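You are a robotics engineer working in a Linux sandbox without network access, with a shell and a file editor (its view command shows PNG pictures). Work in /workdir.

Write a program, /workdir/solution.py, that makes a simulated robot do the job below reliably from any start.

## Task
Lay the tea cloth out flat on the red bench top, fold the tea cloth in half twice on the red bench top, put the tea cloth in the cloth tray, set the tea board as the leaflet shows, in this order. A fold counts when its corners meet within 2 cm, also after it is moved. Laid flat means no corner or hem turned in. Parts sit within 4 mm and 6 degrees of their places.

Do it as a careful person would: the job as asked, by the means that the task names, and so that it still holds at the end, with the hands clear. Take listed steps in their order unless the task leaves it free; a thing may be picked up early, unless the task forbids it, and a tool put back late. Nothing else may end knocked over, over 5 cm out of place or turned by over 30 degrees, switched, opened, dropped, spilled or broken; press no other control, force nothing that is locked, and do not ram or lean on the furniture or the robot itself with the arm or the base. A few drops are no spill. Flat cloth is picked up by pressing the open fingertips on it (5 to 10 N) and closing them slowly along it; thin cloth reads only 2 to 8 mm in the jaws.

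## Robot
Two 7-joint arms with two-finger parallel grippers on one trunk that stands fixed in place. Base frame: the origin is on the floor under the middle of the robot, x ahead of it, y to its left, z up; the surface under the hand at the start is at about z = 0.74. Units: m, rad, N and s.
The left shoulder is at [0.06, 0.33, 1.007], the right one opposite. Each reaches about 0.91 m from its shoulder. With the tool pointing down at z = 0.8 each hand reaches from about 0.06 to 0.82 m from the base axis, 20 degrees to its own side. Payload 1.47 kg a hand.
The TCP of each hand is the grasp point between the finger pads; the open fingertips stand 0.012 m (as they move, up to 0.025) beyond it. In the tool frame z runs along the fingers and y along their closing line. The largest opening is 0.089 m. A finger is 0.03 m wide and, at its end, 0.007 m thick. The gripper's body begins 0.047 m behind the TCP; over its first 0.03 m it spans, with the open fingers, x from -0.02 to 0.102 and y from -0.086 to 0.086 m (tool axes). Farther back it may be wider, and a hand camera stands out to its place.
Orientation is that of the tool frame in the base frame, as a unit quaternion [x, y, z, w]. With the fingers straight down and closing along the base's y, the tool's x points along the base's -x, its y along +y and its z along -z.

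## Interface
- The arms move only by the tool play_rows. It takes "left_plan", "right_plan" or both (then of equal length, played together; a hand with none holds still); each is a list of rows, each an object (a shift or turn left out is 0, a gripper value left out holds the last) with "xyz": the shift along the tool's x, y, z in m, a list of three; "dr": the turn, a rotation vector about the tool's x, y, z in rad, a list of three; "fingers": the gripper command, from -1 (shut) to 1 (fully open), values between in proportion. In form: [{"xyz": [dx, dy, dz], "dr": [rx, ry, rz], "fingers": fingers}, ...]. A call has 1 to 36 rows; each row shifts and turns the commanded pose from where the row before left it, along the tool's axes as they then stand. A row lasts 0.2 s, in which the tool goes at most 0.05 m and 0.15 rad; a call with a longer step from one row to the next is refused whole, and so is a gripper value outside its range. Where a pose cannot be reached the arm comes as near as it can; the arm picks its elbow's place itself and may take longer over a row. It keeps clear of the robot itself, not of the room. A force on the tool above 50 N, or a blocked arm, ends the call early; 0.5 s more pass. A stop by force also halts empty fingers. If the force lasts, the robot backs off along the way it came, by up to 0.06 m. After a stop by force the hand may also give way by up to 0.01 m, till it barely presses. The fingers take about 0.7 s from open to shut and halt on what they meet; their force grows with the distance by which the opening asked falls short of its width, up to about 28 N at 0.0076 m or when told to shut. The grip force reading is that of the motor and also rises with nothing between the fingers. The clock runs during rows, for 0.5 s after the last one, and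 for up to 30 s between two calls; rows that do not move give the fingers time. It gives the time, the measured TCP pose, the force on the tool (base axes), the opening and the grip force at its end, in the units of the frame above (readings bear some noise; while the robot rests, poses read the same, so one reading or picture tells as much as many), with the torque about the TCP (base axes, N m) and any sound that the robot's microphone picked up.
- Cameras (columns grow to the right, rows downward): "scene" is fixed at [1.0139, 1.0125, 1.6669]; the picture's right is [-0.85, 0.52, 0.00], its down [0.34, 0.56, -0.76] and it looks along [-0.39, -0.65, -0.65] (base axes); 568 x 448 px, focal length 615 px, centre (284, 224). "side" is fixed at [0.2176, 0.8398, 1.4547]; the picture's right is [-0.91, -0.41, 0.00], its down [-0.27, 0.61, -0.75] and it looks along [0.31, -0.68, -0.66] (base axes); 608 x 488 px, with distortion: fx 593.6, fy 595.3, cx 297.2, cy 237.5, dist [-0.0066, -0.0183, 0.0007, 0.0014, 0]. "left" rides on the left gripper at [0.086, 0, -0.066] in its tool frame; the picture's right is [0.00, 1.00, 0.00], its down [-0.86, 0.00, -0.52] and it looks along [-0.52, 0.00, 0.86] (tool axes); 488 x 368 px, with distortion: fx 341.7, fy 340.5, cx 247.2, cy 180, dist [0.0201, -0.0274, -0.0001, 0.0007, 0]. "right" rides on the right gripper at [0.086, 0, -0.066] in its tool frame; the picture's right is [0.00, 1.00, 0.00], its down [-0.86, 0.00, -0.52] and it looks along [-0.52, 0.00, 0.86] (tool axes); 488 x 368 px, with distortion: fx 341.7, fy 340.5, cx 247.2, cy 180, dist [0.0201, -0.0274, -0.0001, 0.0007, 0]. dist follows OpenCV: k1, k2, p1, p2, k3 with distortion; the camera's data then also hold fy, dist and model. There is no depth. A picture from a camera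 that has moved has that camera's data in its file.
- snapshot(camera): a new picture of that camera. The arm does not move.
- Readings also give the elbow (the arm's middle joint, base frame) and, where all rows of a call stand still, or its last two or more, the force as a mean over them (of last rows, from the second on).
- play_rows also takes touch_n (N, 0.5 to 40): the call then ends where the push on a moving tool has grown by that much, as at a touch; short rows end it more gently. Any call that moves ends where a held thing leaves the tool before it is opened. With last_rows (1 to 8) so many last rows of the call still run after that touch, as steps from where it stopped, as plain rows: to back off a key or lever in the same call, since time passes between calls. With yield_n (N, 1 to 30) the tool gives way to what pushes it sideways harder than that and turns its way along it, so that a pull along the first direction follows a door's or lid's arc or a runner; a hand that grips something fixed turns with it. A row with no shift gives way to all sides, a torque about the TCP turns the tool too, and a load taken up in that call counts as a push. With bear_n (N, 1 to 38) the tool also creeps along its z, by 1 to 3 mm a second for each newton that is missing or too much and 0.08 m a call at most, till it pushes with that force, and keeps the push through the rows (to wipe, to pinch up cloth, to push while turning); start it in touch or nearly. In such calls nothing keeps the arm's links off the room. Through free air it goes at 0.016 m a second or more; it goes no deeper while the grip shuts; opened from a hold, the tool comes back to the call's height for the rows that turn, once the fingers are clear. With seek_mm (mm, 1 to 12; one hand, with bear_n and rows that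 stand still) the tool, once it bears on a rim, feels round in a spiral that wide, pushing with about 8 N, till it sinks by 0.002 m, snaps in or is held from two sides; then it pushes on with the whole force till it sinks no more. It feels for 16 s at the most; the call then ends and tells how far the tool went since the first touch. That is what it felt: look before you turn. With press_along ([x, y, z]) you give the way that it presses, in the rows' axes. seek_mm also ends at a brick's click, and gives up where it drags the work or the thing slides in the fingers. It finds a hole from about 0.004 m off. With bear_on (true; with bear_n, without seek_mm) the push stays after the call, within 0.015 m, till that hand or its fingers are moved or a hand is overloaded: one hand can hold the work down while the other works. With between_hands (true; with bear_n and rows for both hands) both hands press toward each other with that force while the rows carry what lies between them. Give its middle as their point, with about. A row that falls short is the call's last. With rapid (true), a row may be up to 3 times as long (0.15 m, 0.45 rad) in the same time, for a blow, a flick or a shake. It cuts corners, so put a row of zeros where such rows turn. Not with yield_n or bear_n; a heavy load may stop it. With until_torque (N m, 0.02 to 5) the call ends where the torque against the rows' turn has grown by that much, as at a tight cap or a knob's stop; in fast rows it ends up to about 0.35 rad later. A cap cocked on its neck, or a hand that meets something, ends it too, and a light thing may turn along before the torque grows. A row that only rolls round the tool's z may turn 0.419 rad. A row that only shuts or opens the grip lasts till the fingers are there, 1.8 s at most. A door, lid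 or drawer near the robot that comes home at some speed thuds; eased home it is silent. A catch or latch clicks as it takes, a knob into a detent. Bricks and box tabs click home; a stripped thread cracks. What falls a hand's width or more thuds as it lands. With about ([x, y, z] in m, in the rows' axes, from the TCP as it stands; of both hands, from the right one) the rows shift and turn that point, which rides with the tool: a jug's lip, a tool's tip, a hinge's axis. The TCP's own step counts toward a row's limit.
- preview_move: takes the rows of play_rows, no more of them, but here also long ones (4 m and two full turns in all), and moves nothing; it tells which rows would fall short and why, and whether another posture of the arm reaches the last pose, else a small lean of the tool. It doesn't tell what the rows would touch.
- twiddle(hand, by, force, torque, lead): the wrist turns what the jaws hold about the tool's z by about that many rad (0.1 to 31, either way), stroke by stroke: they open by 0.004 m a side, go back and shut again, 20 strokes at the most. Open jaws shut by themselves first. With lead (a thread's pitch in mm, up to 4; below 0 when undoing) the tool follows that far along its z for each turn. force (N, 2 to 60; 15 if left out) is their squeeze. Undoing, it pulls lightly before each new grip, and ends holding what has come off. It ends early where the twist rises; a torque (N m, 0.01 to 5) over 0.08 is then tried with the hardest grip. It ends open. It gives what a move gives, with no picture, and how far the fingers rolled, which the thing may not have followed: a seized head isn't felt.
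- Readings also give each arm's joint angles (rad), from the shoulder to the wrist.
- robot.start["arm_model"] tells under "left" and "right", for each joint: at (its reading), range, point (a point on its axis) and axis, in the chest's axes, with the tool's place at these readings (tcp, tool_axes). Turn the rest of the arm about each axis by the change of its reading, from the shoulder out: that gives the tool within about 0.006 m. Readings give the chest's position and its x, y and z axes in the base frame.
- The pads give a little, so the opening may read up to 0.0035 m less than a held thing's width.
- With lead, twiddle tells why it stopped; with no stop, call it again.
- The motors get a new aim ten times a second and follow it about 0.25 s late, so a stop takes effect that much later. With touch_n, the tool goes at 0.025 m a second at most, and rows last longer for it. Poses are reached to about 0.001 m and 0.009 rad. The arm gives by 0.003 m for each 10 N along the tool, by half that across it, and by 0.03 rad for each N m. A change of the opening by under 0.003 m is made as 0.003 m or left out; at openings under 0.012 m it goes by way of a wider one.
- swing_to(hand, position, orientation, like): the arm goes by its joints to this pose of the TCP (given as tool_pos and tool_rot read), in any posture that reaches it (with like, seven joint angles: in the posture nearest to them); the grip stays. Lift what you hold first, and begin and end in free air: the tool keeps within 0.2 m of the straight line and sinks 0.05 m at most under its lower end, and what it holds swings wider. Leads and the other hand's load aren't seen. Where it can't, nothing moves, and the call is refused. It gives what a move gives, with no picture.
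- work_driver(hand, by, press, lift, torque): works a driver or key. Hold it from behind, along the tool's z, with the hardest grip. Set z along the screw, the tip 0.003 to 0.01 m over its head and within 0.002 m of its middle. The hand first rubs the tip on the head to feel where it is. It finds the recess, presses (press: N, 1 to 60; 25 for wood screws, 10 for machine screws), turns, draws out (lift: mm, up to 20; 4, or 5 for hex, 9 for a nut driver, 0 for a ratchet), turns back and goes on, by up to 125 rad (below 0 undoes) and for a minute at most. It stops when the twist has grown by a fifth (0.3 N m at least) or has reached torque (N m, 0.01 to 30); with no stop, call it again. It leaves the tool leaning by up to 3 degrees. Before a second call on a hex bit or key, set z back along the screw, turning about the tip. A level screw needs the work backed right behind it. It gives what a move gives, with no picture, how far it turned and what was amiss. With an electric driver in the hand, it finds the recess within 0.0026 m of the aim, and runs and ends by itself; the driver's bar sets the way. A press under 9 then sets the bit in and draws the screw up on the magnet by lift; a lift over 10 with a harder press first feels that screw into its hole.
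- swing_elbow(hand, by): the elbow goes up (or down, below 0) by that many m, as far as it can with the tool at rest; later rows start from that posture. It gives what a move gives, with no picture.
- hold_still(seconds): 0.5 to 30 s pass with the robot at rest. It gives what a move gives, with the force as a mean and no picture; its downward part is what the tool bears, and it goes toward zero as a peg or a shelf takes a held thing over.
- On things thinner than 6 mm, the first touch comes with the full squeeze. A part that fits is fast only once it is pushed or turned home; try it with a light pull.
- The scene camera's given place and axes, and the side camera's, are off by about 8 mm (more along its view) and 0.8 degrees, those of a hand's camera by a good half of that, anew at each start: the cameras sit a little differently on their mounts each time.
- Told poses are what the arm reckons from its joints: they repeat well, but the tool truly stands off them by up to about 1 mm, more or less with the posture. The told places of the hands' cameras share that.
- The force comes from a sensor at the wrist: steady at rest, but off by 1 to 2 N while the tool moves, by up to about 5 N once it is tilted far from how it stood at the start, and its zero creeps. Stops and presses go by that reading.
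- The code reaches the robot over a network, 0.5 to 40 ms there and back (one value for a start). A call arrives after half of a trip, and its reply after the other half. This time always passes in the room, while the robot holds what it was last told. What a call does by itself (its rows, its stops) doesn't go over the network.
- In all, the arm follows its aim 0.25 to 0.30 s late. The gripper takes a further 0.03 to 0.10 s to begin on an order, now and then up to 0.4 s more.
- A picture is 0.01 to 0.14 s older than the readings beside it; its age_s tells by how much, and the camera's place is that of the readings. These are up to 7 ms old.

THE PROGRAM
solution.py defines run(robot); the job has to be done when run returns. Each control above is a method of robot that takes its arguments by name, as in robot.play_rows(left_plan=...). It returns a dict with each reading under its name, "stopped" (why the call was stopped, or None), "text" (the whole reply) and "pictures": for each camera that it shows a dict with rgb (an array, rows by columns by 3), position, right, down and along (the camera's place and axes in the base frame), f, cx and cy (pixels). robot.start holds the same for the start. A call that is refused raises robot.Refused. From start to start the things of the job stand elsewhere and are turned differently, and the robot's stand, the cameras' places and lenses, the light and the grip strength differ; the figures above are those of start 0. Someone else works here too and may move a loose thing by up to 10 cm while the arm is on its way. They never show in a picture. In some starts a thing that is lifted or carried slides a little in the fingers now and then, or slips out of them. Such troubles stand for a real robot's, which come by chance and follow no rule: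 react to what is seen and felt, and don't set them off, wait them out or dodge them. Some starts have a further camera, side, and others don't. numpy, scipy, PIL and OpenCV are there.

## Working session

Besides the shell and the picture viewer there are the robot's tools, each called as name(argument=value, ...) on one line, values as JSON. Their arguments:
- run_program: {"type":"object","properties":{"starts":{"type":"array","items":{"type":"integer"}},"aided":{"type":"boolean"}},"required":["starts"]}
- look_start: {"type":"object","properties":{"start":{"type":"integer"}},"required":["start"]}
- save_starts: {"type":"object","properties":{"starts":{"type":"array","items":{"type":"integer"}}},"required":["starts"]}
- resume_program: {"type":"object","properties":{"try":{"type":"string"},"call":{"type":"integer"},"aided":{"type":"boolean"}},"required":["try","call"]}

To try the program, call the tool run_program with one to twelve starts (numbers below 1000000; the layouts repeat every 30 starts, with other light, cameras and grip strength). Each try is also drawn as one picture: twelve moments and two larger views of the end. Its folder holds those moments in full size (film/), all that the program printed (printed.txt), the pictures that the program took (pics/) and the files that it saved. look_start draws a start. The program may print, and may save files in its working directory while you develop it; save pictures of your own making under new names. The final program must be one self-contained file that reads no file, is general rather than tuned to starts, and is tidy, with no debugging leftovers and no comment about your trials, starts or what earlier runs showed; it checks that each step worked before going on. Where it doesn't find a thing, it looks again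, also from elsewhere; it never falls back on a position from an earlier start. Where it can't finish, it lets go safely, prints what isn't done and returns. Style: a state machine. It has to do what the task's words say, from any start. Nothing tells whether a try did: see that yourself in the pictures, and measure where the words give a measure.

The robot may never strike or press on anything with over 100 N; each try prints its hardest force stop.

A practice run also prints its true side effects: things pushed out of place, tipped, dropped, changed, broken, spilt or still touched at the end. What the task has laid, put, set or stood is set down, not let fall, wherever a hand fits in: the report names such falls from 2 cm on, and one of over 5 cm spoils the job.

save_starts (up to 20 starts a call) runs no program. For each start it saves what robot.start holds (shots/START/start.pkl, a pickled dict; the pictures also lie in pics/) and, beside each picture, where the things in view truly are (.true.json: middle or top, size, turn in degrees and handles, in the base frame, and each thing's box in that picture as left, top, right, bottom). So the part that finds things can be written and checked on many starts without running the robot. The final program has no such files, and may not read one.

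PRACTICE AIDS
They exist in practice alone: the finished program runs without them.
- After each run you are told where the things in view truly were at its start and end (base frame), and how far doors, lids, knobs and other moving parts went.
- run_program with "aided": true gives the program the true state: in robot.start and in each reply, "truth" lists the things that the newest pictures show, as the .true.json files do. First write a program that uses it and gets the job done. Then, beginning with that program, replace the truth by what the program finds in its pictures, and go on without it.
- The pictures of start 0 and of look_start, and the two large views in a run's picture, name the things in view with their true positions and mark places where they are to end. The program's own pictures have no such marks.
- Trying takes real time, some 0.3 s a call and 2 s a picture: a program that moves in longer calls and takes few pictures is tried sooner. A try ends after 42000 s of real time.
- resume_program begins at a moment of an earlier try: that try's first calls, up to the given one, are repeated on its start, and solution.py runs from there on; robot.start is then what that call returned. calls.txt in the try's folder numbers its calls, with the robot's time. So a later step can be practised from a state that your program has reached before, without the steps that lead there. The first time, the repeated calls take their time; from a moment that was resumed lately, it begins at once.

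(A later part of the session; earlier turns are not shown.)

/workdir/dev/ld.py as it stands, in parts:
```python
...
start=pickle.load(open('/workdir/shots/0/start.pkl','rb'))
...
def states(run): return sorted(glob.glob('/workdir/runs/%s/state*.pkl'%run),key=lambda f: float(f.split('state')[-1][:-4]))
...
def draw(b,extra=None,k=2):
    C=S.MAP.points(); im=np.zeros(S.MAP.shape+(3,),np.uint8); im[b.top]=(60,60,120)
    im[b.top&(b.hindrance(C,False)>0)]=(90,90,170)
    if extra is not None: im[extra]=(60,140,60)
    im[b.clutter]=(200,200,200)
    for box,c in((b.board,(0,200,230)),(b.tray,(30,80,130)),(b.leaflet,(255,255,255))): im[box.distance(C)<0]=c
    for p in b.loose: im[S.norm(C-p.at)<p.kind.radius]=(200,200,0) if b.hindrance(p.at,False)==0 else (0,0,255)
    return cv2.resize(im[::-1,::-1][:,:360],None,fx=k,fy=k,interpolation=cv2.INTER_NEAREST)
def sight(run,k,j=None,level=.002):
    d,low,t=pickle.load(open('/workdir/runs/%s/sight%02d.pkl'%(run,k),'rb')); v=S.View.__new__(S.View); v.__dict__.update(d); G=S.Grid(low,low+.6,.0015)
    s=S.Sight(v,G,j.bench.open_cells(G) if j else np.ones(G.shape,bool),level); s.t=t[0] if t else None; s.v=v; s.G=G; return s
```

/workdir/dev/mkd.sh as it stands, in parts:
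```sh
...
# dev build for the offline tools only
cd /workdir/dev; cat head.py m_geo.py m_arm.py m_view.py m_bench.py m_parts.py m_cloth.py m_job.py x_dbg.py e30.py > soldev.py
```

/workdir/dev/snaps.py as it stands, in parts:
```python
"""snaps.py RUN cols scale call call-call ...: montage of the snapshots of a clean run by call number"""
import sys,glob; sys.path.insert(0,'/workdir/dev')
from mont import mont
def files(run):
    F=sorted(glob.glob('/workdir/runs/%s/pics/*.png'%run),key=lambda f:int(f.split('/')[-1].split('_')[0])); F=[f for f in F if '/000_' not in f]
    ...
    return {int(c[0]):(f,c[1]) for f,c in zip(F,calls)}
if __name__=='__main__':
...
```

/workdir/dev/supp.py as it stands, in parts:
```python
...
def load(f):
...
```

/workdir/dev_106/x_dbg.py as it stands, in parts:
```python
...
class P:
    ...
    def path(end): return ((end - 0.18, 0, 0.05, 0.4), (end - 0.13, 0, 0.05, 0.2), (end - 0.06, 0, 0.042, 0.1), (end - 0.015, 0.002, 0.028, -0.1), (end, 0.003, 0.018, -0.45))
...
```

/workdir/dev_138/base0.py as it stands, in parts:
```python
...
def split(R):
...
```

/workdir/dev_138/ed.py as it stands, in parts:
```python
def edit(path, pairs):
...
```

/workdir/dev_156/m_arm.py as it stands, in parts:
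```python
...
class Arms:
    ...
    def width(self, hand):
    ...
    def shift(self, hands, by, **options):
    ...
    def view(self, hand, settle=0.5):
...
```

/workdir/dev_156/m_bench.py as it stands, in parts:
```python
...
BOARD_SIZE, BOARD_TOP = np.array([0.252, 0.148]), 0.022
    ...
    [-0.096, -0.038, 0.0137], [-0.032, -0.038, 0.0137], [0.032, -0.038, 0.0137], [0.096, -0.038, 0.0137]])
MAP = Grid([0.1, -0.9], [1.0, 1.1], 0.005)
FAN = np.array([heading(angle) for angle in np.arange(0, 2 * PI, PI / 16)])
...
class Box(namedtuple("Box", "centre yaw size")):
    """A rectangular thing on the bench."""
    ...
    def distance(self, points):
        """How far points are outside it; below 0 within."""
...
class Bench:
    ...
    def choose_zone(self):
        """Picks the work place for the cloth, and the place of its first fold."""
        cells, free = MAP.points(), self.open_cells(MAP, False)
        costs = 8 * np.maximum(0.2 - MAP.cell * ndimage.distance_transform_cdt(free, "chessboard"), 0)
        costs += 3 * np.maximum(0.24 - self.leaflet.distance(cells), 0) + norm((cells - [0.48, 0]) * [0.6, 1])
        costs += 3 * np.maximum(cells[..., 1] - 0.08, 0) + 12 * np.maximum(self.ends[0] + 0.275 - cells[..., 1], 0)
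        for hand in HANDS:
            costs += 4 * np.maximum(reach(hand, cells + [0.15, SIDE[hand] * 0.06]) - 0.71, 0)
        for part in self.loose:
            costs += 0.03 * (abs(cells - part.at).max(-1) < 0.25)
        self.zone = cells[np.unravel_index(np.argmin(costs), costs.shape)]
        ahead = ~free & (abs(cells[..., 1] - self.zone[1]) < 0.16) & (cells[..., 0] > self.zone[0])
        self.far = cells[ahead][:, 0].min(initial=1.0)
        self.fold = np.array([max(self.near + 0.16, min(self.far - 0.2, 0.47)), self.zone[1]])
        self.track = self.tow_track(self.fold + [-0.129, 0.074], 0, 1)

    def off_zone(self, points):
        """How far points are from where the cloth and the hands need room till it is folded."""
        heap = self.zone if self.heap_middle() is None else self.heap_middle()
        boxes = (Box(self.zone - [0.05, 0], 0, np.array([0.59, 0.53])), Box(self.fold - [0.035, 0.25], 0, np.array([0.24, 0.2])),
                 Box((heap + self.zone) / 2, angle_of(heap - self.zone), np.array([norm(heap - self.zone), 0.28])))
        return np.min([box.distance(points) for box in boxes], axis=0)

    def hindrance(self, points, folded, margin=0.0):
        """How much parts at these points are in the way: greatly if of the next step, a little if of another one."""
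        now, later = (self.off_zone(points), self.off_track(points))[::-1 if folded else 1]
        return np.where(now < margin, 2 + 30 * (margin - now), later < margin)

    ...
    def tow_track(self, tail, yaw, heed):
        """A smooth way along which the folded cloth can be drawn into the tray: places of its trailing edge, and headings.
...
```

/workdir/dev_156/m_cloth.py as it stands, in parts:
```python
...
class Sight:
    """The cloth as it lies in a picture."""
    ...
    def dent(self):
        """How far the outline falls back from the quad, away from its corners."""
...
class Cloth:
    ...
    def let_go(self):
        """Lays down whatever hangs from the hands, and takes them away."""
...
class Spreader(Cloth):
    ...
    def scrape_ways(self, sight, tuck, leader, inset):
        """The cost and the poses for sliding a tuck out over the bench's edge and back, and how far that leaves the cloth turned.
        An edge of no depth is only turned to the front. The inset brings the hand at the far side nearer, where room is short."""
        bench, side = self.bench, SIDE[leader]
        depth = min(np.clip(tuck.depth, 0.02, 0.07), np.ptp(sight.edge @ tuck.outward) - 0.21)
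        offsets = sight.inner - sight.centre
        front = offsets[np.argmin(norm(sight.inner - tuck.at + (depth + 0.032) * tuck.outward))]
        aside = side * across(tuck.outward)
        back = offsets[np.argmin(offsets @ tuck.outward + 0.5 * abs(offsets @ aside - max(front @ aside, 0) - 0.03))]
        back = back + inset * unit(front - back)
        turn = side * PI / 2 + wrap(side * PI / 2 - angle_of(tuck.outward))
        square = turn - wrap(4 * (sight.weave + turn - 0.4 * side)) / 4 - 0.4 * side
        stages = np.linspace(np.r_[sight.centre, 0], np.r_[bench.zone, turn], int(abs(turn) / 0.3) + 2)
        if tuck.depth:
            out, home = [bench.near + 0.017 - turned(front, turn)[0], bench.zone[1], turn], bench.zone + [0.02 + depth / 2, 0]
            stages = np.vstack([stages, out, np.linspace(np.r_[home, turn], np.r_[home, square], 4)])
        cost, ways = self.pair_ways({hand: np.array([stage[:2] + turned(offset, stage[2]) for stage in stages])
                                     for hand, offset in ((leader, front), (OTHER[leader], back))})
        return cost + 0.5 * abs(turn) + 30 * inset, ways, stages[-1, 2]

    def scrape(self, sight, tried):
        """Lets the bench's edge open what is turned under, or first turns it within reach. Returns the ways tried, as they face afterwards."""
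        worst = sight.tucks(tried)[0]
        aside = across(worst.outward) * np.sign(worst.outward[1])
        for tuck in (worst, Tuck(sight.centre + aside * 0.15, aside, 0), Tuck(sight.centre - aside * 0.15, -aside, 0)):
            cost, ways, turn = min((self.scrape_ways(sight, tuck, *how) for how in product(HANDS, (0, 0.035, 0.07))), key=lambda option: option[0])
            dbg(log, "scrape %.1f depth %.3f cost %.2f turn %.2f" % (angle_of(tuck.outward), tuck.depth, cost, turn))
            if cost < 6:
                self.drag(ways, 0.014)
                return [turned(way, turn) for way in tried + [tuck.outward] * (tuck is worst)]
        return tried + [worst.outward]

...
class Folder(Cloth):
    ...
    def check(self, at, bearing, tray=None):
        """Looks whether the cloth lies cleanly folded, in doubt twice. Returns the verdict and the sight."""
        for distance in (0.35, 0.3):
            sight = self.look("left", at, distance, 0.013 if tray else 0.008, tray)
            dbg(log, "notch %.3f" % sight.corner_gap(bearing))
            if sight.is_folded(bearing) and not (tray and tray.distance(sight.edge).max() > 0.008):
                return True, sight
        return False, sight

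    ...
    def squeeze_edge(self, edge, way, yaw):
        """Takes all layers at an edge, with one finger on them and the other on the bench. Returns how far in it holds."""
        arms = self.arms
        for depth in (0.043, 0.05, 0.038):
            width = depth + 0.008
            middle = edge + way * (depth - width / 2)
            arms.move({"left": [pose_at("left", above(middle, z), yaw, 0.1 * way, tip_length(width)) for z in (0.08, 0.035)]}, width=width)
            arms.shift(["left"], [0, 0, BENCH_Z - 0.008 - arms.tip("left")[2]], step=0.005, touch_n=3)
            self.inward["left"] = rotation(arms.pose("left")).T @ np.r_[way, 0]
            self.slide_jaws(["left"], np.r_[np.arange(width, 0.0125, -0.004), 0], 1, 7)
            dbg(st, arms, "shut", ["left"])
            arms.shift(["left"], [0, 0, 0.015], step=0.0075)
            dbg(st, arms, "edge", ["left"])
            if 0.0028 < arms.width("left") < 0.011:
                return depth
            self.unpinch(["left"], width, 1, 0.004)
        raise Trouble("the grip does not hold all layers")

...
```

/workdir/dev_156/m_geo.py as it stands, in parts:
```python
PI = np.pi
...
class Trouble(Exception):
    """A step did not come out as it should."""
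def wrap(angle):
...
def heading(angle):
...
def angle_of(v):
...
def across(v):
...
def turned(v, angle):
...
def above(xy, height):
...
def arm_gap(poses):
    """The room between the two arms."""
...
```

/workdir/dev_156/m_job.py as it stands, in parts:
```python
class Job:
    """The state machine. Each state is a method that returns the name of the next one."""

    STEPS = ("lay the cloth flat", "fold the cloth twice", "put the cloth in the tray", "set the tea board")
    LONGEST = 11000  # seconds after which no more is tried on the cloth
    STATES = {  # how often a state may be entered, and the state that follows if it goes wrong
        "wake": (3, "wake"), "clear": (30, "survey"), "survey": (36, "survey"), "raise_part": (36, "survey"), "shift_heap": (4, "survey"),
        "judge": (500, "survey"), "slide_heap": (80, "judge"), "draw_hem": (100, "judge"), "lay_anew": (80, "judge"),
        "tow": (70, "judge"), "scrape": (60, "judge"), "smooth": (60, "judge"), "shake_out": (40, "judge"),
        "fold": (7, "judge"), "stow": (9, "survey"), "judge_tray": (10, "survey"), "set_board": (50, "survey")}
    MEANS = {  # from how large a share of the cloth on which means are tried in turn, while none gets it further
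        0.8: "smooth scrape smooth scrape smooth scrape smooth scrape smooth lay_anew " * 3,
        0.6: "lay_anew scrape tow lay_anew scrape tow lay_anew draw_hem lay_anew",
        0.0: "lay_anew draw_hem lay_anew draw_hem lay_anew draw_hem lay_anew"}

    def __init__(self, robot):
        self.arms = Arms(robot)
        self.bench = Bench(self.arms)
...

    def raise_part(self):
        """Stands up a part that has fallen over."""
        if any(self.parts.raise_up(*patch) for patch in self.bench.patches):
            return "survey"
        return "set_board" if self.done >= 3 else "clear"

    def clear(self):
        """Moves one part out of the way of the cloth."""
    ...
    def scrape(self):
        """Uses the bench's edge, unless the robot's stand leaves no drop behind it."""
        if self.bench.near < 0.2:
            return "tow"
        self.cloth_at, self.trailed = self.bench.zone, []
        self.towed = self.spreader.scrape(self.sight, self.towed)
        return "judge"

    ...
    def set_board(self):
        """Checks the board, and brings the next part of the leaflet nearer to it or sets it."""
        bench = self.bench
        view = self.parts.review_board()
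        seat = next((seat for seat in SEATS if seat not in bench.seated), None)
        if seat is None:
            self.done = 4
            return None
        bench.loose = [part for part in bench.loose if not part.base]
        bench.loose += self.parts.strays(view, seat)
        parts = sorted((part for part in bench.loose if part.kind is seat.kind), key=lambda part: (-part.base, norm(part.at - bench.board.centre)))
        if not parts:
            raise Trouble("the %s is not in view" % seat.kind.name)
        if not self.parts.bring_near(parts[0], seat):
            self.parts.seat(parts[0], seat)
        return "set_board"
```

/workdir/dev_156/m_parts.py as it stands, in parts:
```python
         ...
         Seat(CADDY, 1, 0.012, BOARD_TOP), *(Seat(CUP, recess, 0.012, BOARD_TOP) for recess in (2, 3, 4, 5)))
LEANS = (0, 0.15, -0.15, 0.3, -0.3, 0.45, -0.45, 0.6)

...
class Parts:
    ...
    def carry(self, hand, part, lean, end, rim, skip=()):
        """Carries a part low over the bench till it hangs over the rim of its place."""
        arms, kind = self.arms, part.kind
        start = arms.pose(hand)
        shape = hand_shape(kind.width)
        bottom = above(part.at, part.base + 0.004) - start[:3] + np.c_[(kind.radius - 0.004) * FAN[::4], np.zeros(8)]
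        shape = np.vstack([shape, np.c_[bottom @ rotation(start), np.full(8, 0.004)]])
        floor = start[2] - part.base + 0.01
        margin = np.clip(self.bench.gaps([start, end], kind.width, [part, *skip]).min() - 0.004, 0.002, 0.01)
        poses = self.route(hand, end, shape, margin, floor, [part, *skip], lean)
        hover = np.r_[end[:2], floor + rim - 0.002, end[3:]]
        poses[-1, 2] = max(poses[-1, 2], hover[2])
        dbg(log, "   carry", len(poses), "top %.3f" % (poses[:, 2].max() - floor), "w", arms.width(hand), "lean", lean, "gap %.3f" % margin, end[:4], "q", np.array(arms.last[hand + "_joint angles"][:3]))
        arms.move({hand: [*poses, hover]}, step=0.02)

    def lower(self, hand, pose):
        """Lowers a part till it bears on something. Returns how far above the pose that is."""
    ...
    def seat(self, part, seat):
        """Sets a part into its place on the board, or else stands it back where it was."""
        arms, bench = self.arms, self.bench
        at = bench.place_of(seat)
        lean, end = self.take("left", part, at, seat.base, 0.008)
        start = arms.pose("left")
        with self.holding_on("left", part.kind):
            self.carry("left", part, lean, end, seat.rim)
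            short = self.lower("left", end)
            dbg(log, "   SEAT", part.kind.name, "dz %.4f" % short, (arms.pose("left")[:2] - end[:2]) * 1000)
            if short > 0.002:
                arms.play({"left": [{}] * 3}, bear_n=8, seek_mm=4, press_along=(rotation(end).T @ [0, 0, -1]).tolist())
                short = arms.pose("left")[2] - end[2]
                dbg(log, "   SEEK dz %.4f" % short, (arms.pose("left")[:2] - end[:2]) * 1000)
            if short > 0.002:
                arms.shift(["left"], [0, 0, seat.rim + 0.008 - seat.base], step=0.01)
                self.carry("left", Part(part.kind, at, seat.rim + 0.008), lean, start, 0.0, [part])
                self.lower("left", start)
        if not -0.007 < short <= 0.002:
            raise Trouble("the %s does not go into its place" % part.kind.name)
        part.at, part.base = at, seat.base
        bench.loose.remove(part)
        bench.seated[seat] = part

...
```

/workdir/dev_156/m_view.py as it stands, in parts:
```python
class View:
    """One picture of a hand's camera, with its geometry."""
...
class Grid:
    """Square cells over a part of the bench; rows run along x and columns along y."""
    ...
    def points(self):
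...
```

View /workdir/view/a.png

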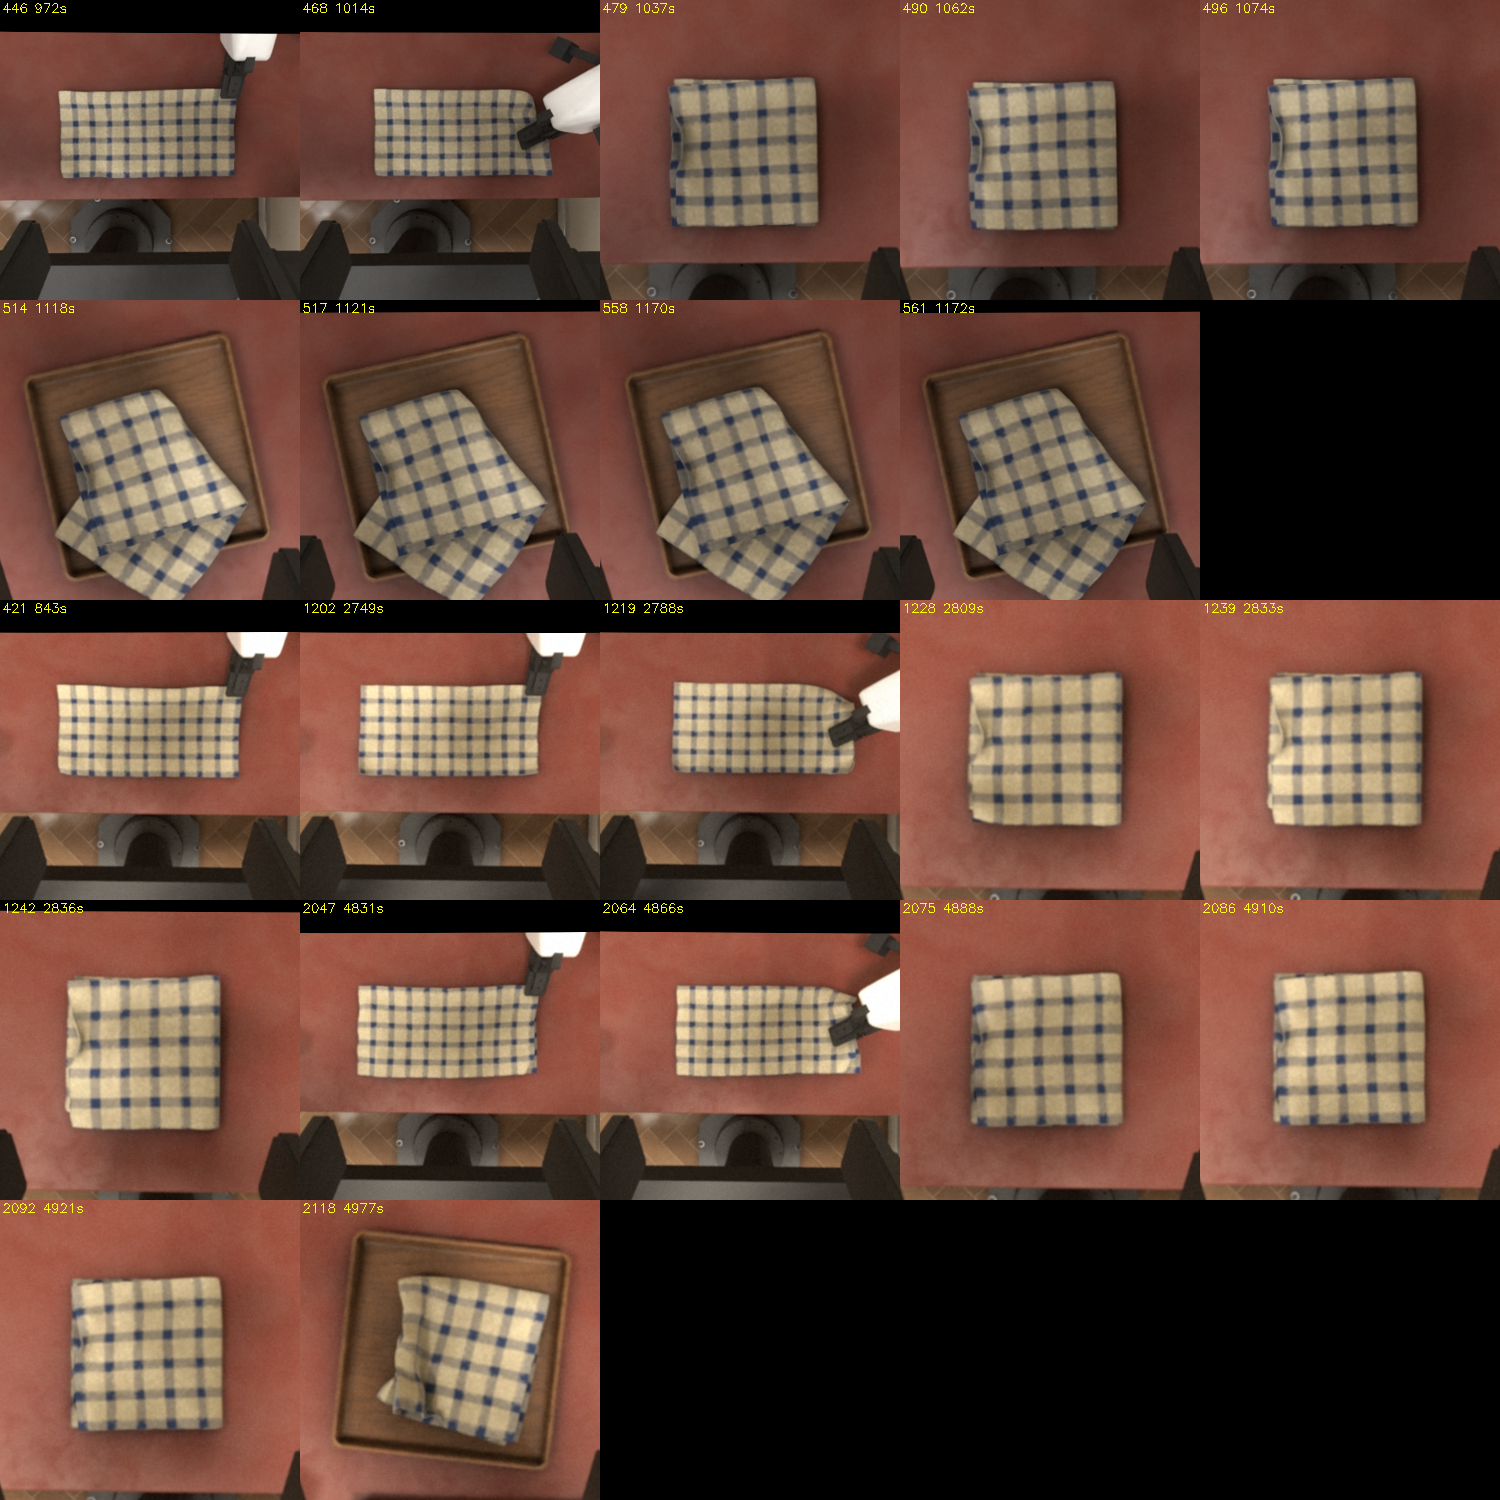

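```bash
cd /workdir; for d in runs/107_* runs/11[4-9]_* runs/12[0-9]_* runs/13[0-7]_* runs/139_* runs/14[0-5]_*; do [ -f $d/log.txt ] && awk -v d=$(basename $d) '/^> /{st=$2} /^   shut/{s=s" "$NF} /^   edge/{s=s"/"$NF} /max2d/{m=$4; if(st=="stow") b=$4} /^  o[0-9]+ sides/{dent=$0; sub(/.*dent /,"",dent); sub(/ .*/,"",dent)} st=="judge_tray" && /max2d/ && s!=""{print d, s, "bench", b, "tray", m, "dent", dent; s=""}' $d/log.txt; done | sed 's/w0*\.0*//g' | column -c 200; grep -h -A1 "SEAT.*dz" runs/1[0-4]*/log.txt | grep -B1 SEEK | grep -v "^--" | paste - - | awk '{print $2,$4,$(NF-2)=="dz"?$(NF-1):$0}' | awk '{ok=0; for(i=1;i<=NF;i++) if($i=="SEEK" && $(i+2)+0>0.002) print}' | cut -c1-120
```

```text
caddy .0095    SEAT caddy dz .0095 [.253 .028]	   SEEK dz .0030 [5.353 3.828]
caddy .0050    SEAT caddy dz .0050 [.519 .099]	   SEEK dz .0054 [-4.281 -1.501]
pot .0132    SEAT pot dz .0132 [-.039  .086]	   SEEK dz .0028 [2.761 .486]
pot .0088    SEAT pot dz .0088 [.099 .217]	   SEEK dz .0079 [-9.101 -1.383]
caddy .0059    SEAT caddy dz .0059 [ .924 -.191]	   SEEK dz .0051 [-3.676 -8.991]
cup .0194    SEAT cup dz .0194 [.711 .762]	   SEEK dz .0088 [-2.189 -5.238]
cup .0193    SEAT cup dz .0193 [.227 .126]	   SEEK dz .0092 [-.773 -2.674]
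pot .0060    SEAT pot dz .0060 [.208 .788]	   SEEK dz .0051 [-3.392 -8.212]
strainer .0327    SEAT strainer dz .0327 [-.039  .065]	   SEEK dz .0194 [6.161 2.865]
lid .0048    SEAT lid dz .0048 [.721 .266]	   SEEK dz .0042 [1.021 .766]
caddy .0042    SEAT caddy dz .0042 [ .547 -.035]	   SEEK dz .0046 [-5.353 -.135]bash: column: command not found
```

```bash
cd /workdir; python3 - <<'E'
import sys; sys.path.insert(0,'dev')
from snaps import files
import json,numpy as np
D=files('156_start691')
for n,(f,t) in D.items():
    if 2150<n<2330:
        p=json.load(open(f[:-3]+'json')); print(n,t,f.split('/')[-1],np.round(p['position'],2),end=' | ')
E
```

```text
2156 5027.9 2241_left.png [0.44 0.63 1.12] | 2159 5034.8 2244_left.png [0.36 0.93 0.98] | 2175 5062.0 2260_left.png [0.44 0.63 1.12] | 2179 5072.7 2264_right.png [ 0.77 -0.17  0.98] | 2196 5101.0 2281_left.png [0.44 0.63 1.12] | 2199 5111.1 2284_left.png [ 0.57 -0.08  0.98] | 2212 5133.5 2297_left.png [0.48 0.32 1.22] | 2214 5134.6 2299_right.png [ 0.48 -0.29  1.23] | 2217 5136.7 2302_left.png [0.53 0.32 1.24] | 2219 5137.8 2304_right.png [ 0.53 -0.3   1.24] | 2222 5141.0 2307_left.png [0.7  0.32 1.24] | 2224 5142.1 2309_right.png [ 0.7  -0.3   1.24] | 2227 5146.1 2312_left.png [0.7  0.64 1.24] | 2229 5147.1 2314_right.png [0.7  0.02 1.24] | 2232 5150.3 2317_left.png [0.53 0.64 1.24] | 2234 5151.4 2319_right.png [0.53 0.02 1.24] | 2237 5154.5 2322_left.png [0.36 0.64 1.24] | 2239 5155.6 2324_right.png [0.36 0.02 1.24] | 2245 5177.8 2330_left.png [0.44 0.62 1.12] | 2249 5189.5 2334_left.png [ 0.58 -0.04  0.98] | 2266 5223.9 2352_left.png [0.44 0.63 1.12] | 2269 5231.3 2355_left.png [0.38 0.83 0.98] | 2285 5256.7 2371_left.png [0.44 0.63 1.12] | 2288 5263.4 2374_left.png [0.49 0.85 0.98] | 2316 5314.6 2402_left.png [0.49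 0.4  1.23] | 2318 5315.7 2404_right.png [ 0.47 -0.22  1.24] | 2321 5318.7 2407_left.png [0.58 0.39 1.24] | 2323 5319.8 2409_right.png [ 0.58 -0.23  1.24] | 2326 5322.9 2412_left.png [0.75 0.39 1.24] | 2328 5324.0 2414_right.png [ 0.75 -0.23  1.24] | 
```

```bash
cd /workdir; for d in runs/107_* runs/11[4-9]_* runs/12[0-9]_* runs/13[0-7]_* runs/139_* runs/14[0-5]_*; do [ -f $d/log.txt ] && awk -v d=$(basename $d) '/^> /{st=$2} /^   shut/{s=s" "$NF} /^   edge/{s=s"/"$NF} /max2d/{m=$4; if(st=="stow") b=$4} /^  o[0-9]+ sides/{dent=$0; sub(/.*dent /,"",dent); sub(/ .*/,"",dent)} st=="judge_tray" && /max2d/ && s!=""{print d, s, "b" b, "t" m, "d" dent; s=""}' $d/log.txt; done | sed 's/w0*\.0*//g; s/_start/_/' | paste - - - - ; sed -n 2288,2316p runs/156_start691/calls.txt | awk '{printf "%s %s +%.1f | ", $1,$4,$2-t; t=$2}'; echo;  sed -n 2249,2266p runs/156_start691/calls.txt | awk '{printf "%s %s +%.1f | ", $1,$4,$2-t; t=$2}'; python3 dev/snaps.py 156_start691 3 1 2285 2288 2331 2336 2341 2345-2350
```

```text
107_332  68/68 b11 t13 d4	107_334  7/66 b14 t16 d2	107_336  65/65 b7 t11 d4	107_338  77/77 b7 t21 d2
107_339  76/76 b5 t9 d3	107_340  96/75 b17 t17 d3	107_342  74/74 b12 t19 d2	107_343  73/65 b5 t31 d11
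107_345  79/79 b7 t7 d1	114_338  8/8 b7 t16 d2	115_338  93/77 b7 t18 d2	116_338  7/7 b7 t7 d4
117_338  77/7 b7 t18 d2	118_338  7/7 b7 t7 d4	119_338  67/67 b7 t23 d5	123_346  76/76 b20 t18 d2
123_349  75/75 b17 t15 d3	123_350  79/79 b11 t10 d2	123_351  82/82 b17 t12 d2	123_352  81/75 b20 t23 d2
123_353  88/88 b15 t13 d1	123_361  77/71 b16 t13 d2	123_365  79/76 b15 t14 d2	123_371  91/8 b12 t12 d3
124_377  77/77 b15 t12 d2	124_378  8/61 b22 t25 d5	124_384  37/32 b23 t31 d3	124_385  76/76 b9 t10 d1
124_386  82/82 b10 t9 d1	124_387  79/79 b6 t5 d1	124_388  81/81 b8 t10 d2	124_389  89/79 b6 t9 d2
124_390  73/73 b32 t32 d3	124_397  76/76 b11 t13 d2	132_402  72/67 b13 t10 d3	132_403  87/87 b10 t10 d1
132_404  88/65 b13 t12 d3	132_406  71/71 b9 t15 d2	132_407  81/81 b5 t4 d2	132_408  6/6 b12 t15 d3
132_409  76/76 b17 t20 d2	132_410  77/77 b6 t8 d2	132_411  72/72 b10 t9 d3	132_412  65/65 b7 t17 d4
132_413  85/8 b20 t8 d2	133_414  77/72 b14 t12 d4	133_415  81/81 b7 t6 d5	133_416  84/84 b6 t7 d1
133_417  84/8 b12 t12 d2	133_418  88/88 b6 t5 d2	133_419  81/81 b8 t8 d2	133_420  81/81 b13 t13 d2
133_422  78/7 b11 t15 d3	133_424  81/81 b10 t9 d2	133_435  76/76 b8 t12 d3	136_440  72/72 b9 t9 d2
136_441  69/69 b7 t19 d5	136_442  77/72 b15 t18 d1	136_443  68/68 b16 t18 d2	136_444  8/76 b17 t18 d1
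136_445  118/115 115/115 / 1/81 b10 t9 d2	136_446  76/76 b9 t6 d2	136_448  8/8 b7 t7 d3	136_452  9/7 b8 t11 d1
136_456  8/8 b8 t7 d2	136_469  76/76 b10 t9 d2	141_514  74/74 b14 t10 d2	141_518  81/81 b9 t7 d2
141_527  67/67 b8 t12 d3	141_530  77/77 b6 t6 d2	141_536  75/75 b12 t10 d1	141_538  79/79 b6 t7 d2
141_539  88/83 b7 t6 d1	141_549  77/77 b8 t7 d2	141_579  7/7 b10 t11 d2	141_609  76/76 b8 t9 d2
2288 snapshot +5263.4 | 2289 play_rows +2.2 | 2290 hold_still +1.0 | 2291 play_rows +4.2 | 2292 play_rows +1.6 | 2293 play_rows +5.5 | 2294 hold_still +1.1 | 2295 play_rows +0.7 | 2296 hold_still +1.1 | 2297 play_rows +0.7 | 2298 hold_still +1.0 | 2299 play_rows +1.0 | 2300 play_rows +6.4 | 2301 play_rows +1.0 | 2302 play_rows +6.4 | 2303 hold_still +1.0 | 2304 play_rows +0.8 | 2305 hold_still +1.0 | 2306 play_rows +0.8 | 2307 hold_still +1.0 | 2308 play_rows +2.2 | 2309 play_rows +1.0 | 2310 play_rows +1.1 | 2311 play_rows +1.0 | 2312 play_rows +1.1 | 2313 play_rows +2.7 | 2314 play_rows +2.6 | 2315 hold_still +1.0 | 2316 snapshot +0.0 | 
2249 snapshot +5189.5 | 2250 play_rows +2.6 | 2251 hold_still +1.0 | 2252 play_rows +3.3 | 2253 play_rows +1.7 | 2254 play_rows +8.2 | 2255 play_rows +4.0 | 2256 hold_still +1.0 | 2257 play_rows +0.7 | 2258 hold_still +1.1 | 2259 play_rows +0.7 | 2260 hold_still +1.0 | 2261 play_rows +4.0 | 2262 play_rows +0.9 | 2263 play_rows +1.2 | 2264 play_rows +1.9 | 2265 hold_still +1.1 | 2266 snapshot +0.0 | 
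```

View /workdir/view/a.png

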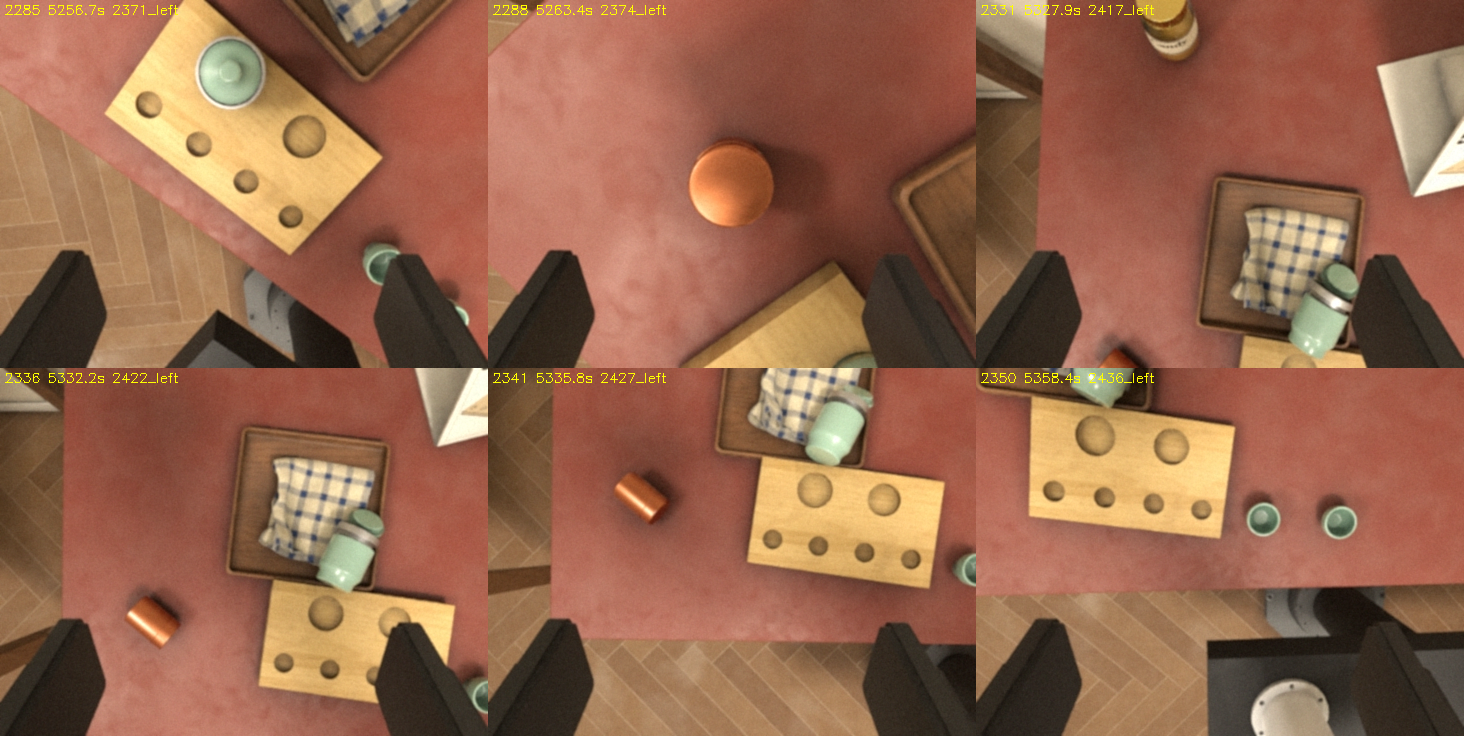

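```bash
cd /workdir/dev; sed -n 30,45p m_bench.py; cat > /tmp/ed1.py <<'E'
from ed import edit
edit('m_bench.py',[
('''        self.track = self.tow_track(self.fold + [-0.129, 0.074], 0, 1)

''','''        self.track = self.tow_track(self.fold + [-0.129, 0.074], 0, 1)
        self.lane = None  # to the right end, which serves as the edge if the robot's stand leaves no drop behind the near one
        if self.near < LEAST_NEAR and self.ends[0] > -0.54:
            self.lane = Box(np.array([0.43, (self.zone[1] + self.ends[0]) / 2]), 0, np.array([0.42, self.zone[1] - self.ends[0]]))

    def brink(self):
        """Where the cloth can be slid over the bench's edge, and the way out over it."""
        if self.lane:
            return np.array([self.lane.centre[0], self.ends[0]]), heading(-PI / 2)
        return np.array([self.near, self.zone[1]]), heading(PI)

'''),
('''        return np.where(now < margin, 2 + 30 * (margin - now), later < margin)''',
'''        if self.lane:
            later = np.minimum(later, self.lane.distance(points))
        return np.where(now < margin, 2 + 30 * (margin - now), later < margin)'''),
('''MAP = Grid(''','''LEAST_NEAR = 0.2  # how far off the bench's near edge has to be to have a drop behind it
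MAP = Grid('''),
])
edit('m_cloth.py',[
('''        turn = side * PI / 2 + wrap(side * PI / 2 - angle_of(tuck.outward))
''','''        brink, over = bench.brink()
        turn = wrap((angle_of(over) if tuck.depth else PI) - side * PI / 2) + wrap(side * PI / 2 - angle_of(tuck.outward))
'''),
('''            out, home = [bench.near + 0.017 - turned(front, turn)[0], bench.zone[1], turn], bench.zone + [0.02 + depth / 2, 0]
''','''            out, home = np.r_[brink - (0.017 + turned(front, turn) @ over) * over, turn], bench.zone - (0.02 + depth / 2) * over
'''),
('''        aside = across(worst.outward) * np.sign(worst.outward[1])
''','''        aside = across(worst.outward) * (-1 if self.bench.lane else np.sign(worst.outward[1]))
'''),
('0.0028 < arms.width("left") < 0.011','0.005 < arms.width("left") < 0.011'),
])
edit('m_job.py',[
('''        """Uses the bench's edge, unless the robot's stand leaves no drop behind it."""
        if self.bench.near < 0.2:
            return "tow"
        self.cloth_at, self.trailed = self.bench.zone, []
''','''        """Uses an edge of the bench with a drop behind it. If that is the right end, towing is tried by turns."""
        bench = self.bench
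        free = bench.lane and all(bench.lane.distance(part.at) > -0.03 for part in bench.loose)
        if bench.near < LEAST_NEAR and not (free and self.lately["scrape"] % 4 != 1):
            return "tow"
        self.cloth_at, self.trailed = bench.zone, []
'''),
('LONGEST = 11000','LONGEST = 4800'),
('''"set_board": (50, "survey")}''','''"set_board": (50, "survey"), "search": (7, "survey")}'''),
('''            raise Trouble("the %s is not in view" % seat.kind.name)
''','''            print("The %s is not in view." % seat.kind.name)
            return "search"
'''),
('''    def raise_part(self):''','''    def search(self):
        """Takes the hands away, to look over the bench for a missing part."""
        self.let_go()
        return "survey"

    def raise_part(self):'''),
])
edit('m_parts.py',[
('''LEANS = (0,''','''CLEARANCE = 0.016  # under a carried part, which may slide down a little in the jaws
LEANS = (0,'''),
('''        bottom = above(part.at, part.base + 0.004) - start[:3]''','''        bottom = above(part.at, part.base + 0.014 - CLEARANCE) - start[:3]'''),
('''        floor = start[2] - part.base + 0.01
''','''        floor = start[2] - part.base + CLEARANCE
'''),
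('''        """Sets a part into its place on the board, or else stands it back where it was."""''',
'''        """Sets a part into its place on the board, or else stands it back where it was. In a recess, the hand
        may end higher than planned if the part has clearly passed the rim."""'''),
('''            short = self.lower("left", end)
''','''            short = self.lower("left", end)
            most = max(0.0065, short - 0.008) if seat.rim == BOARD_TOP and short < 0.022 else 0.002
'''),
('''            if short > 0.002:
                arms.shift(["left"], [0, 0, seat.rim''','''            if short > most:
                arms.shift(["left"], [0, 0, seat.rim'''),
('''-0.007 < short <= 0.002:''','''-0.007 < short <= most:'''),
])
E
PYTHONPATH=$PYTHONPATH:. python3 /tmp/ed1.py; ./mkd.sh; cat mkd.sh mk.sh; cat clr.py | head -30; for d in ../runs/13[2-7]_* ../runs/14[0-5]_*; do [ -f $d/log.txt ] && awk '/^> /{st=$2} /^  o[0-9]+ sides/{dent=$0; sub(/.*dent /,"",dent); sub(/ .*/,"",dent)} /max2d/{m=$4} /^notch/&&st=="fold"{printf "d%s/%s ", dent, m}' $d/log.txt; done
```

```text
class Box(namedtuple("Box", "centre yaw size")):
    """A rectangular thing on the bench."""

    def place(self, local):
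        return self.centre + turned(local, self.yaw)

    def distance(self, points):
        """How far points are outside it; below 0 within."""
        beyond = abs(turned(points - self.centre, -self.yaw)) - self.size / 2
        return norm(np.maximum(beyond, 0)) + np.minimum(beyond.max(-1), 0)


def find_box(layer, size, least):
    """The rectangle that best covers a marked patch of the map, or None."""
    half = int(norm(size) / 2 / MAP.cell) + 5
    cells = MAP.cell * np.moveaxis(np.mgrid[-half:half + 1, -half:half + 1], 0, -1)
#!/bin/bash
# dev build for the offline tools only
cd /workdir/dev; cat head.py m_geo.py m_arm.py m_view.py m_bench.py m_parts.py m_cloth.py m_job.py x_dbg.py e30.py > soldev.py
#!/bin/bash
cd /workdir/dev; cat head.py m_geo.py m_arm.py m_view.py m_bench.py m_parts.py m_cloth.py m_job.py x_dbg.py "$@" > ../solution.py; python3 -m py_compile ../solution.py && rm -rf ../__pycache__
python3 /workdir/dev/names.py
"""replays the clearing offline from the first survey of runs"""
from ld import *
import time
S.log=lambda *a:None
ims=[]
for p in sys.argv[1:]:
  for d in sorted(glob.glob('/workdir/runs/%s*'%p)):
    F=states(d.split('/')[-1])
    if len(F)<2: continue
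    j,s=load(F[1])
    if s!='clear': continue
    moves=[]
    def relay(h,part,at): moves.append(h[0]); part.at=at
    j.parts.relay=relay; j.parts.retire=lambda h:None; j.tries=S.Counter(); t=time.time()
    while (r:=j.clear())=='clear' and len(moves)<30: pass
    b=j.bench; H=[round(float(b.hindrance(q.at,False)),1) for q in b.loose]
    print(d[-12:],int(d[-3:])%30,''.join(moves),r,[h for h in H if h],'%.0fs'%(time.time()-t))
    if max(H)>0: ims.append(draw(b))
if ims: cv2.imwrite('/workdir/view/a.png',np.vstack(ims[:4]))
d2/13 d2/10 d1/13 d1/25 d2/9 d2/5 d2/12 d2/17 d2/6 d2/10 d2/7 d2/20 d1/14 d2/7 d2/6 d2/12 d2/6 d2/8 d2/13 d2/11 d2/10 d2/10 d1/8 d2/9 d1/7 d1/15 d7/16 d1/17 d2/10 d1/9 d3/10 d2/7 d2/8 d2/8 d2/10 d1/14 d2/9 d1/8 d2/6 d1/12 d2/6 d2/7 d2/8 d1/10 d1/8 
```

```bash
cd /workdir/dev; cat > /tmp/ed1.py <<'E'
from ed import edit
edit('m_cloth.py',[('not (tray and tray.distance(sight.edge).max() > 0.008):','not (tray and (tray.distance(sight.edge).max() > 0.008 or sight.dent() > 0.006)):')])
E
PYTHONPATH=$PYTHONPATH:. python3 /tmp/ed1.py; ./mkd.sh; cat > lane.py <<'E'
"""offline: clearing and end-scrape plans at near benches"""
from ld import *
import time,json
from snaps import files
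S.log=lambda *a:None
np.set_printoptions(precision=2,suppress=True,linewidth=200)
ims=[]; got={}
for d in sorted(glob.glob('/workdir/runs/1[0-4]*_start*')):
    s=int(d.split('start')[1]); F=states(d.split('/')[-1])
    if s%30 not in (2,15) or len(F)<2 or s in got or sum(k%30==s%30 for k in got)>=2: continue
    try: j,st=load(F[1])
    except Exception: continue
    if st!='clear': continue
    b=j.bench; b.choose_zone(); moves=[]
    def relay(h,part,at): moves.append(h[0]); part.at=at
    j.parts.relay=relay; j.parts.retire=lambda h:None; j.tries=S.Counter(); t=time.time()
    while (r:=j.clear())=='clear' and len(moves)<30: pass
    print(d[-12:],s%30,''.join(moves),r,[round(float(b.hindrance(q.at,False)),1) for q in b.loose],'lane',min(b.lane.distance(q.at) for q in b.loose),'%.0fs'%(time.time()-t))
    ims.append(draw(b,b.lane.distance(S.MAP.points())<0)); got[s]=j
cv2.imwrite('/workdir/view/a.png',np.vstack([np.hstack(ims[:2]),np.hstack(ims[2:4])]))
j=[v for k,v in got.items() if k%30==2][0]; b=j.bench
D=files('156_start692')
def drag(ways,w):
    print('  gap',min(S.arm_gap(dict(zip(S.HANDS,p))) for p in zip(ways['left'],ways['right'])).round(3))
    for h in S.HANDS: print('  ',h,ways[h][[0,-6 if len(ways[h])>5 else 0,-5 if len(ways[h])>4 else 0,-1]].round(2).tolist())
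j.spreader.drag=drag; S.log=lambda *a:print(' ',*a)
for n in (337,747,1590,2952):
    f=D[n][0]; p=json.load(open(f[:-3]+'json')); p['rgb']=cv2.imread(f)[...,::-1].copy(); v=S.View(p,.089); G=S.Grid(b.zone-.3,b.zone+.3,.0015)
    s=S.Sight(v,G,abs(G.points()-b.zone).max(-1)<.25,.002); t=time.time(); print(n,s.centre); j.spreader.scrape(s,[]); print('  %.1fs'%(time.time()-t))
E
timeout 150 python3 lane.py
```

```text
clock 00:53:34
107_start332 2 rrlllrr judge [0.0, 0.0, 0.0, 0.0, 0.0, 0.0, 0.0, 0.0] lane 0.020000000000000046 1s
107_start345 15 rrlrlrll judge [0.0, 0.0, 0.0, 0.0, 0.0, 0.0, 0.0, 0.0] lane 0.020000000000000046 2s
132_start405 15 rrlrlrll judge [0.0, 0.0, 0.0, 0.0, 0.0, 0.0, 0.0, 0.0] lane 0.020000000000000046 2s
133_start422 2 rlrllrr judge [0.0, 0.0, 0.0, 0.0, 0.0, 0.0, 0.0, 0.0] lane 0.020000000000000046 1s
337 [ 0.54 -0.07]
  tucks [(16, -1.6, 16), (12, -0.2, 26), (8, 0.0, 9), (30, 1.5, 31), (40, 2.6, 40)]
  scrape 2.6 depth 0.040 cost 30.22 turn 3.11
  scrape 1.0 depth 0.000 cost 1.65 turn 2.11
  gap 0.086
   left [[0.59, 0.01, 0.77, -3.77, 0.06, -0.08], [0.5, 0.05, 0.77, -2.98, -0.01, -0.02], [0.47, 0.05, 0.77, -2.71, -0.04, -0.04], [0.41, -0.0, 0.77, -1.66, -0.0, -0.15]]
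   right [[0.42, -0.18, 0.77, 1.37, -0.06, 0.08], [0.53, -0.2, 0.77, 2.16, 0.01, 0.02], [0.56, -0.19, 0.77, 2.43, 0.04, 0.04], [0.66, -0.04, 0.77, 3.48, 0.0, 0.15]]
  1.8s
747 [ 0.53 -0.06]
  tucks [(20, -2.1, 20), (35, -1.5, 38), (20, -1.4, 41), (8, -0.1, 8), (18, 0.1, 20), (29, 1.6, 27), (17, -3.1, 17)]
  scrape -1.5 depth 0.038 cost 0.18 turn 0.09
  gap 0.116
   left [[0.5, 0.05, 0.77, -1.86, 0.02, -0.23], [0.48, 0.11, 0.77, -1.91, 0.01, -0.23], [0.4, -0.21, 0.77, -1.91, 0.01, -0.23], [0.46, 0.15, 0.77, -1.77, 0.03, -0.23]]
   right [[0.54, -0.13, 0.77, 1.78, -0.02, 0.23], [0.51, -0.07, 0.77, 1.73, -0.01, 0.23], [0.43, -0.4, 0.77, 1.73, -0.01, 0.23], [0.52, -0.03, 0.77, 1.87, -0.03, 0.23]]
  1.0s
1590 [0.56 0.06]
  tucks [(15, -1.5, 15), (15, -0.7, 56), (13, -0.2, 21), (9, -0.1, 9), (15, 2.2, 51), (20, 2.5, 50)]
  scrape 2.5 depth 0.050 cost 19.48 turn 3.19
  scrape 0.9 depth 0.000 cost 1.70 turn 2.19
  gap 0.083
   left [[0.61, 0.14, 0.77, -3.82, 0.07, -0.08], [0.52, 0.13, 0.77, -3.0, -0.01, -0.01], [0.49, 0.12, 0.77, -2.72, -0.04, -0.03], [0.41, 0.0, 0.77, -1.63, -0.01, -0.15]]
   right [[0.43, -0.06, 0.77, 1.32, -0.07, 0.08], [0.54, -0.13, 0.77, 2.14, 0.01, 0.01], [0.58, -0.13, 0.77, 2.42, 0.04, 0.03], [0.67, -0.03, 0.77, 3.51, 0.01, 0.15]]
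  3.2s
2952 [0.44 0.05]
  tucks [(10, -1.3, 10), (9, 0.1, 10), (33, 0.8, 50), (10, -3.0, 9), (24, -2.4, 49)]
  scrape 0.8 depth 0.050 cost 12.23 turn -1.71
  scrape -0.8 depth 0.000 cost 1.79 turn -2.37
  gap 0.074
   left [[0.31, 0.15, 0.77, -1.2, -0.07, -0.09], [0.46, 0.19, 0.77, -2.09, 0.0, -0.01], [0.52, 0.18, 0.77, -2.38, 0.04, -0.02], [0.67, 0.02, 0.77, -3.57, 0.0, -0.15]]
   right [[0.51, -0.02, 0.77, 3.95, 0.07, 0.09], [0.46, -0.07, 0.77, 3.06, -0.0, 0.01], [0.44, -0.07, 0.77, 2.76, -0.04, 0.02], [0.41, 0.0, 0.77, 1.57, -0.0, 0.15]]
  1.6s
```

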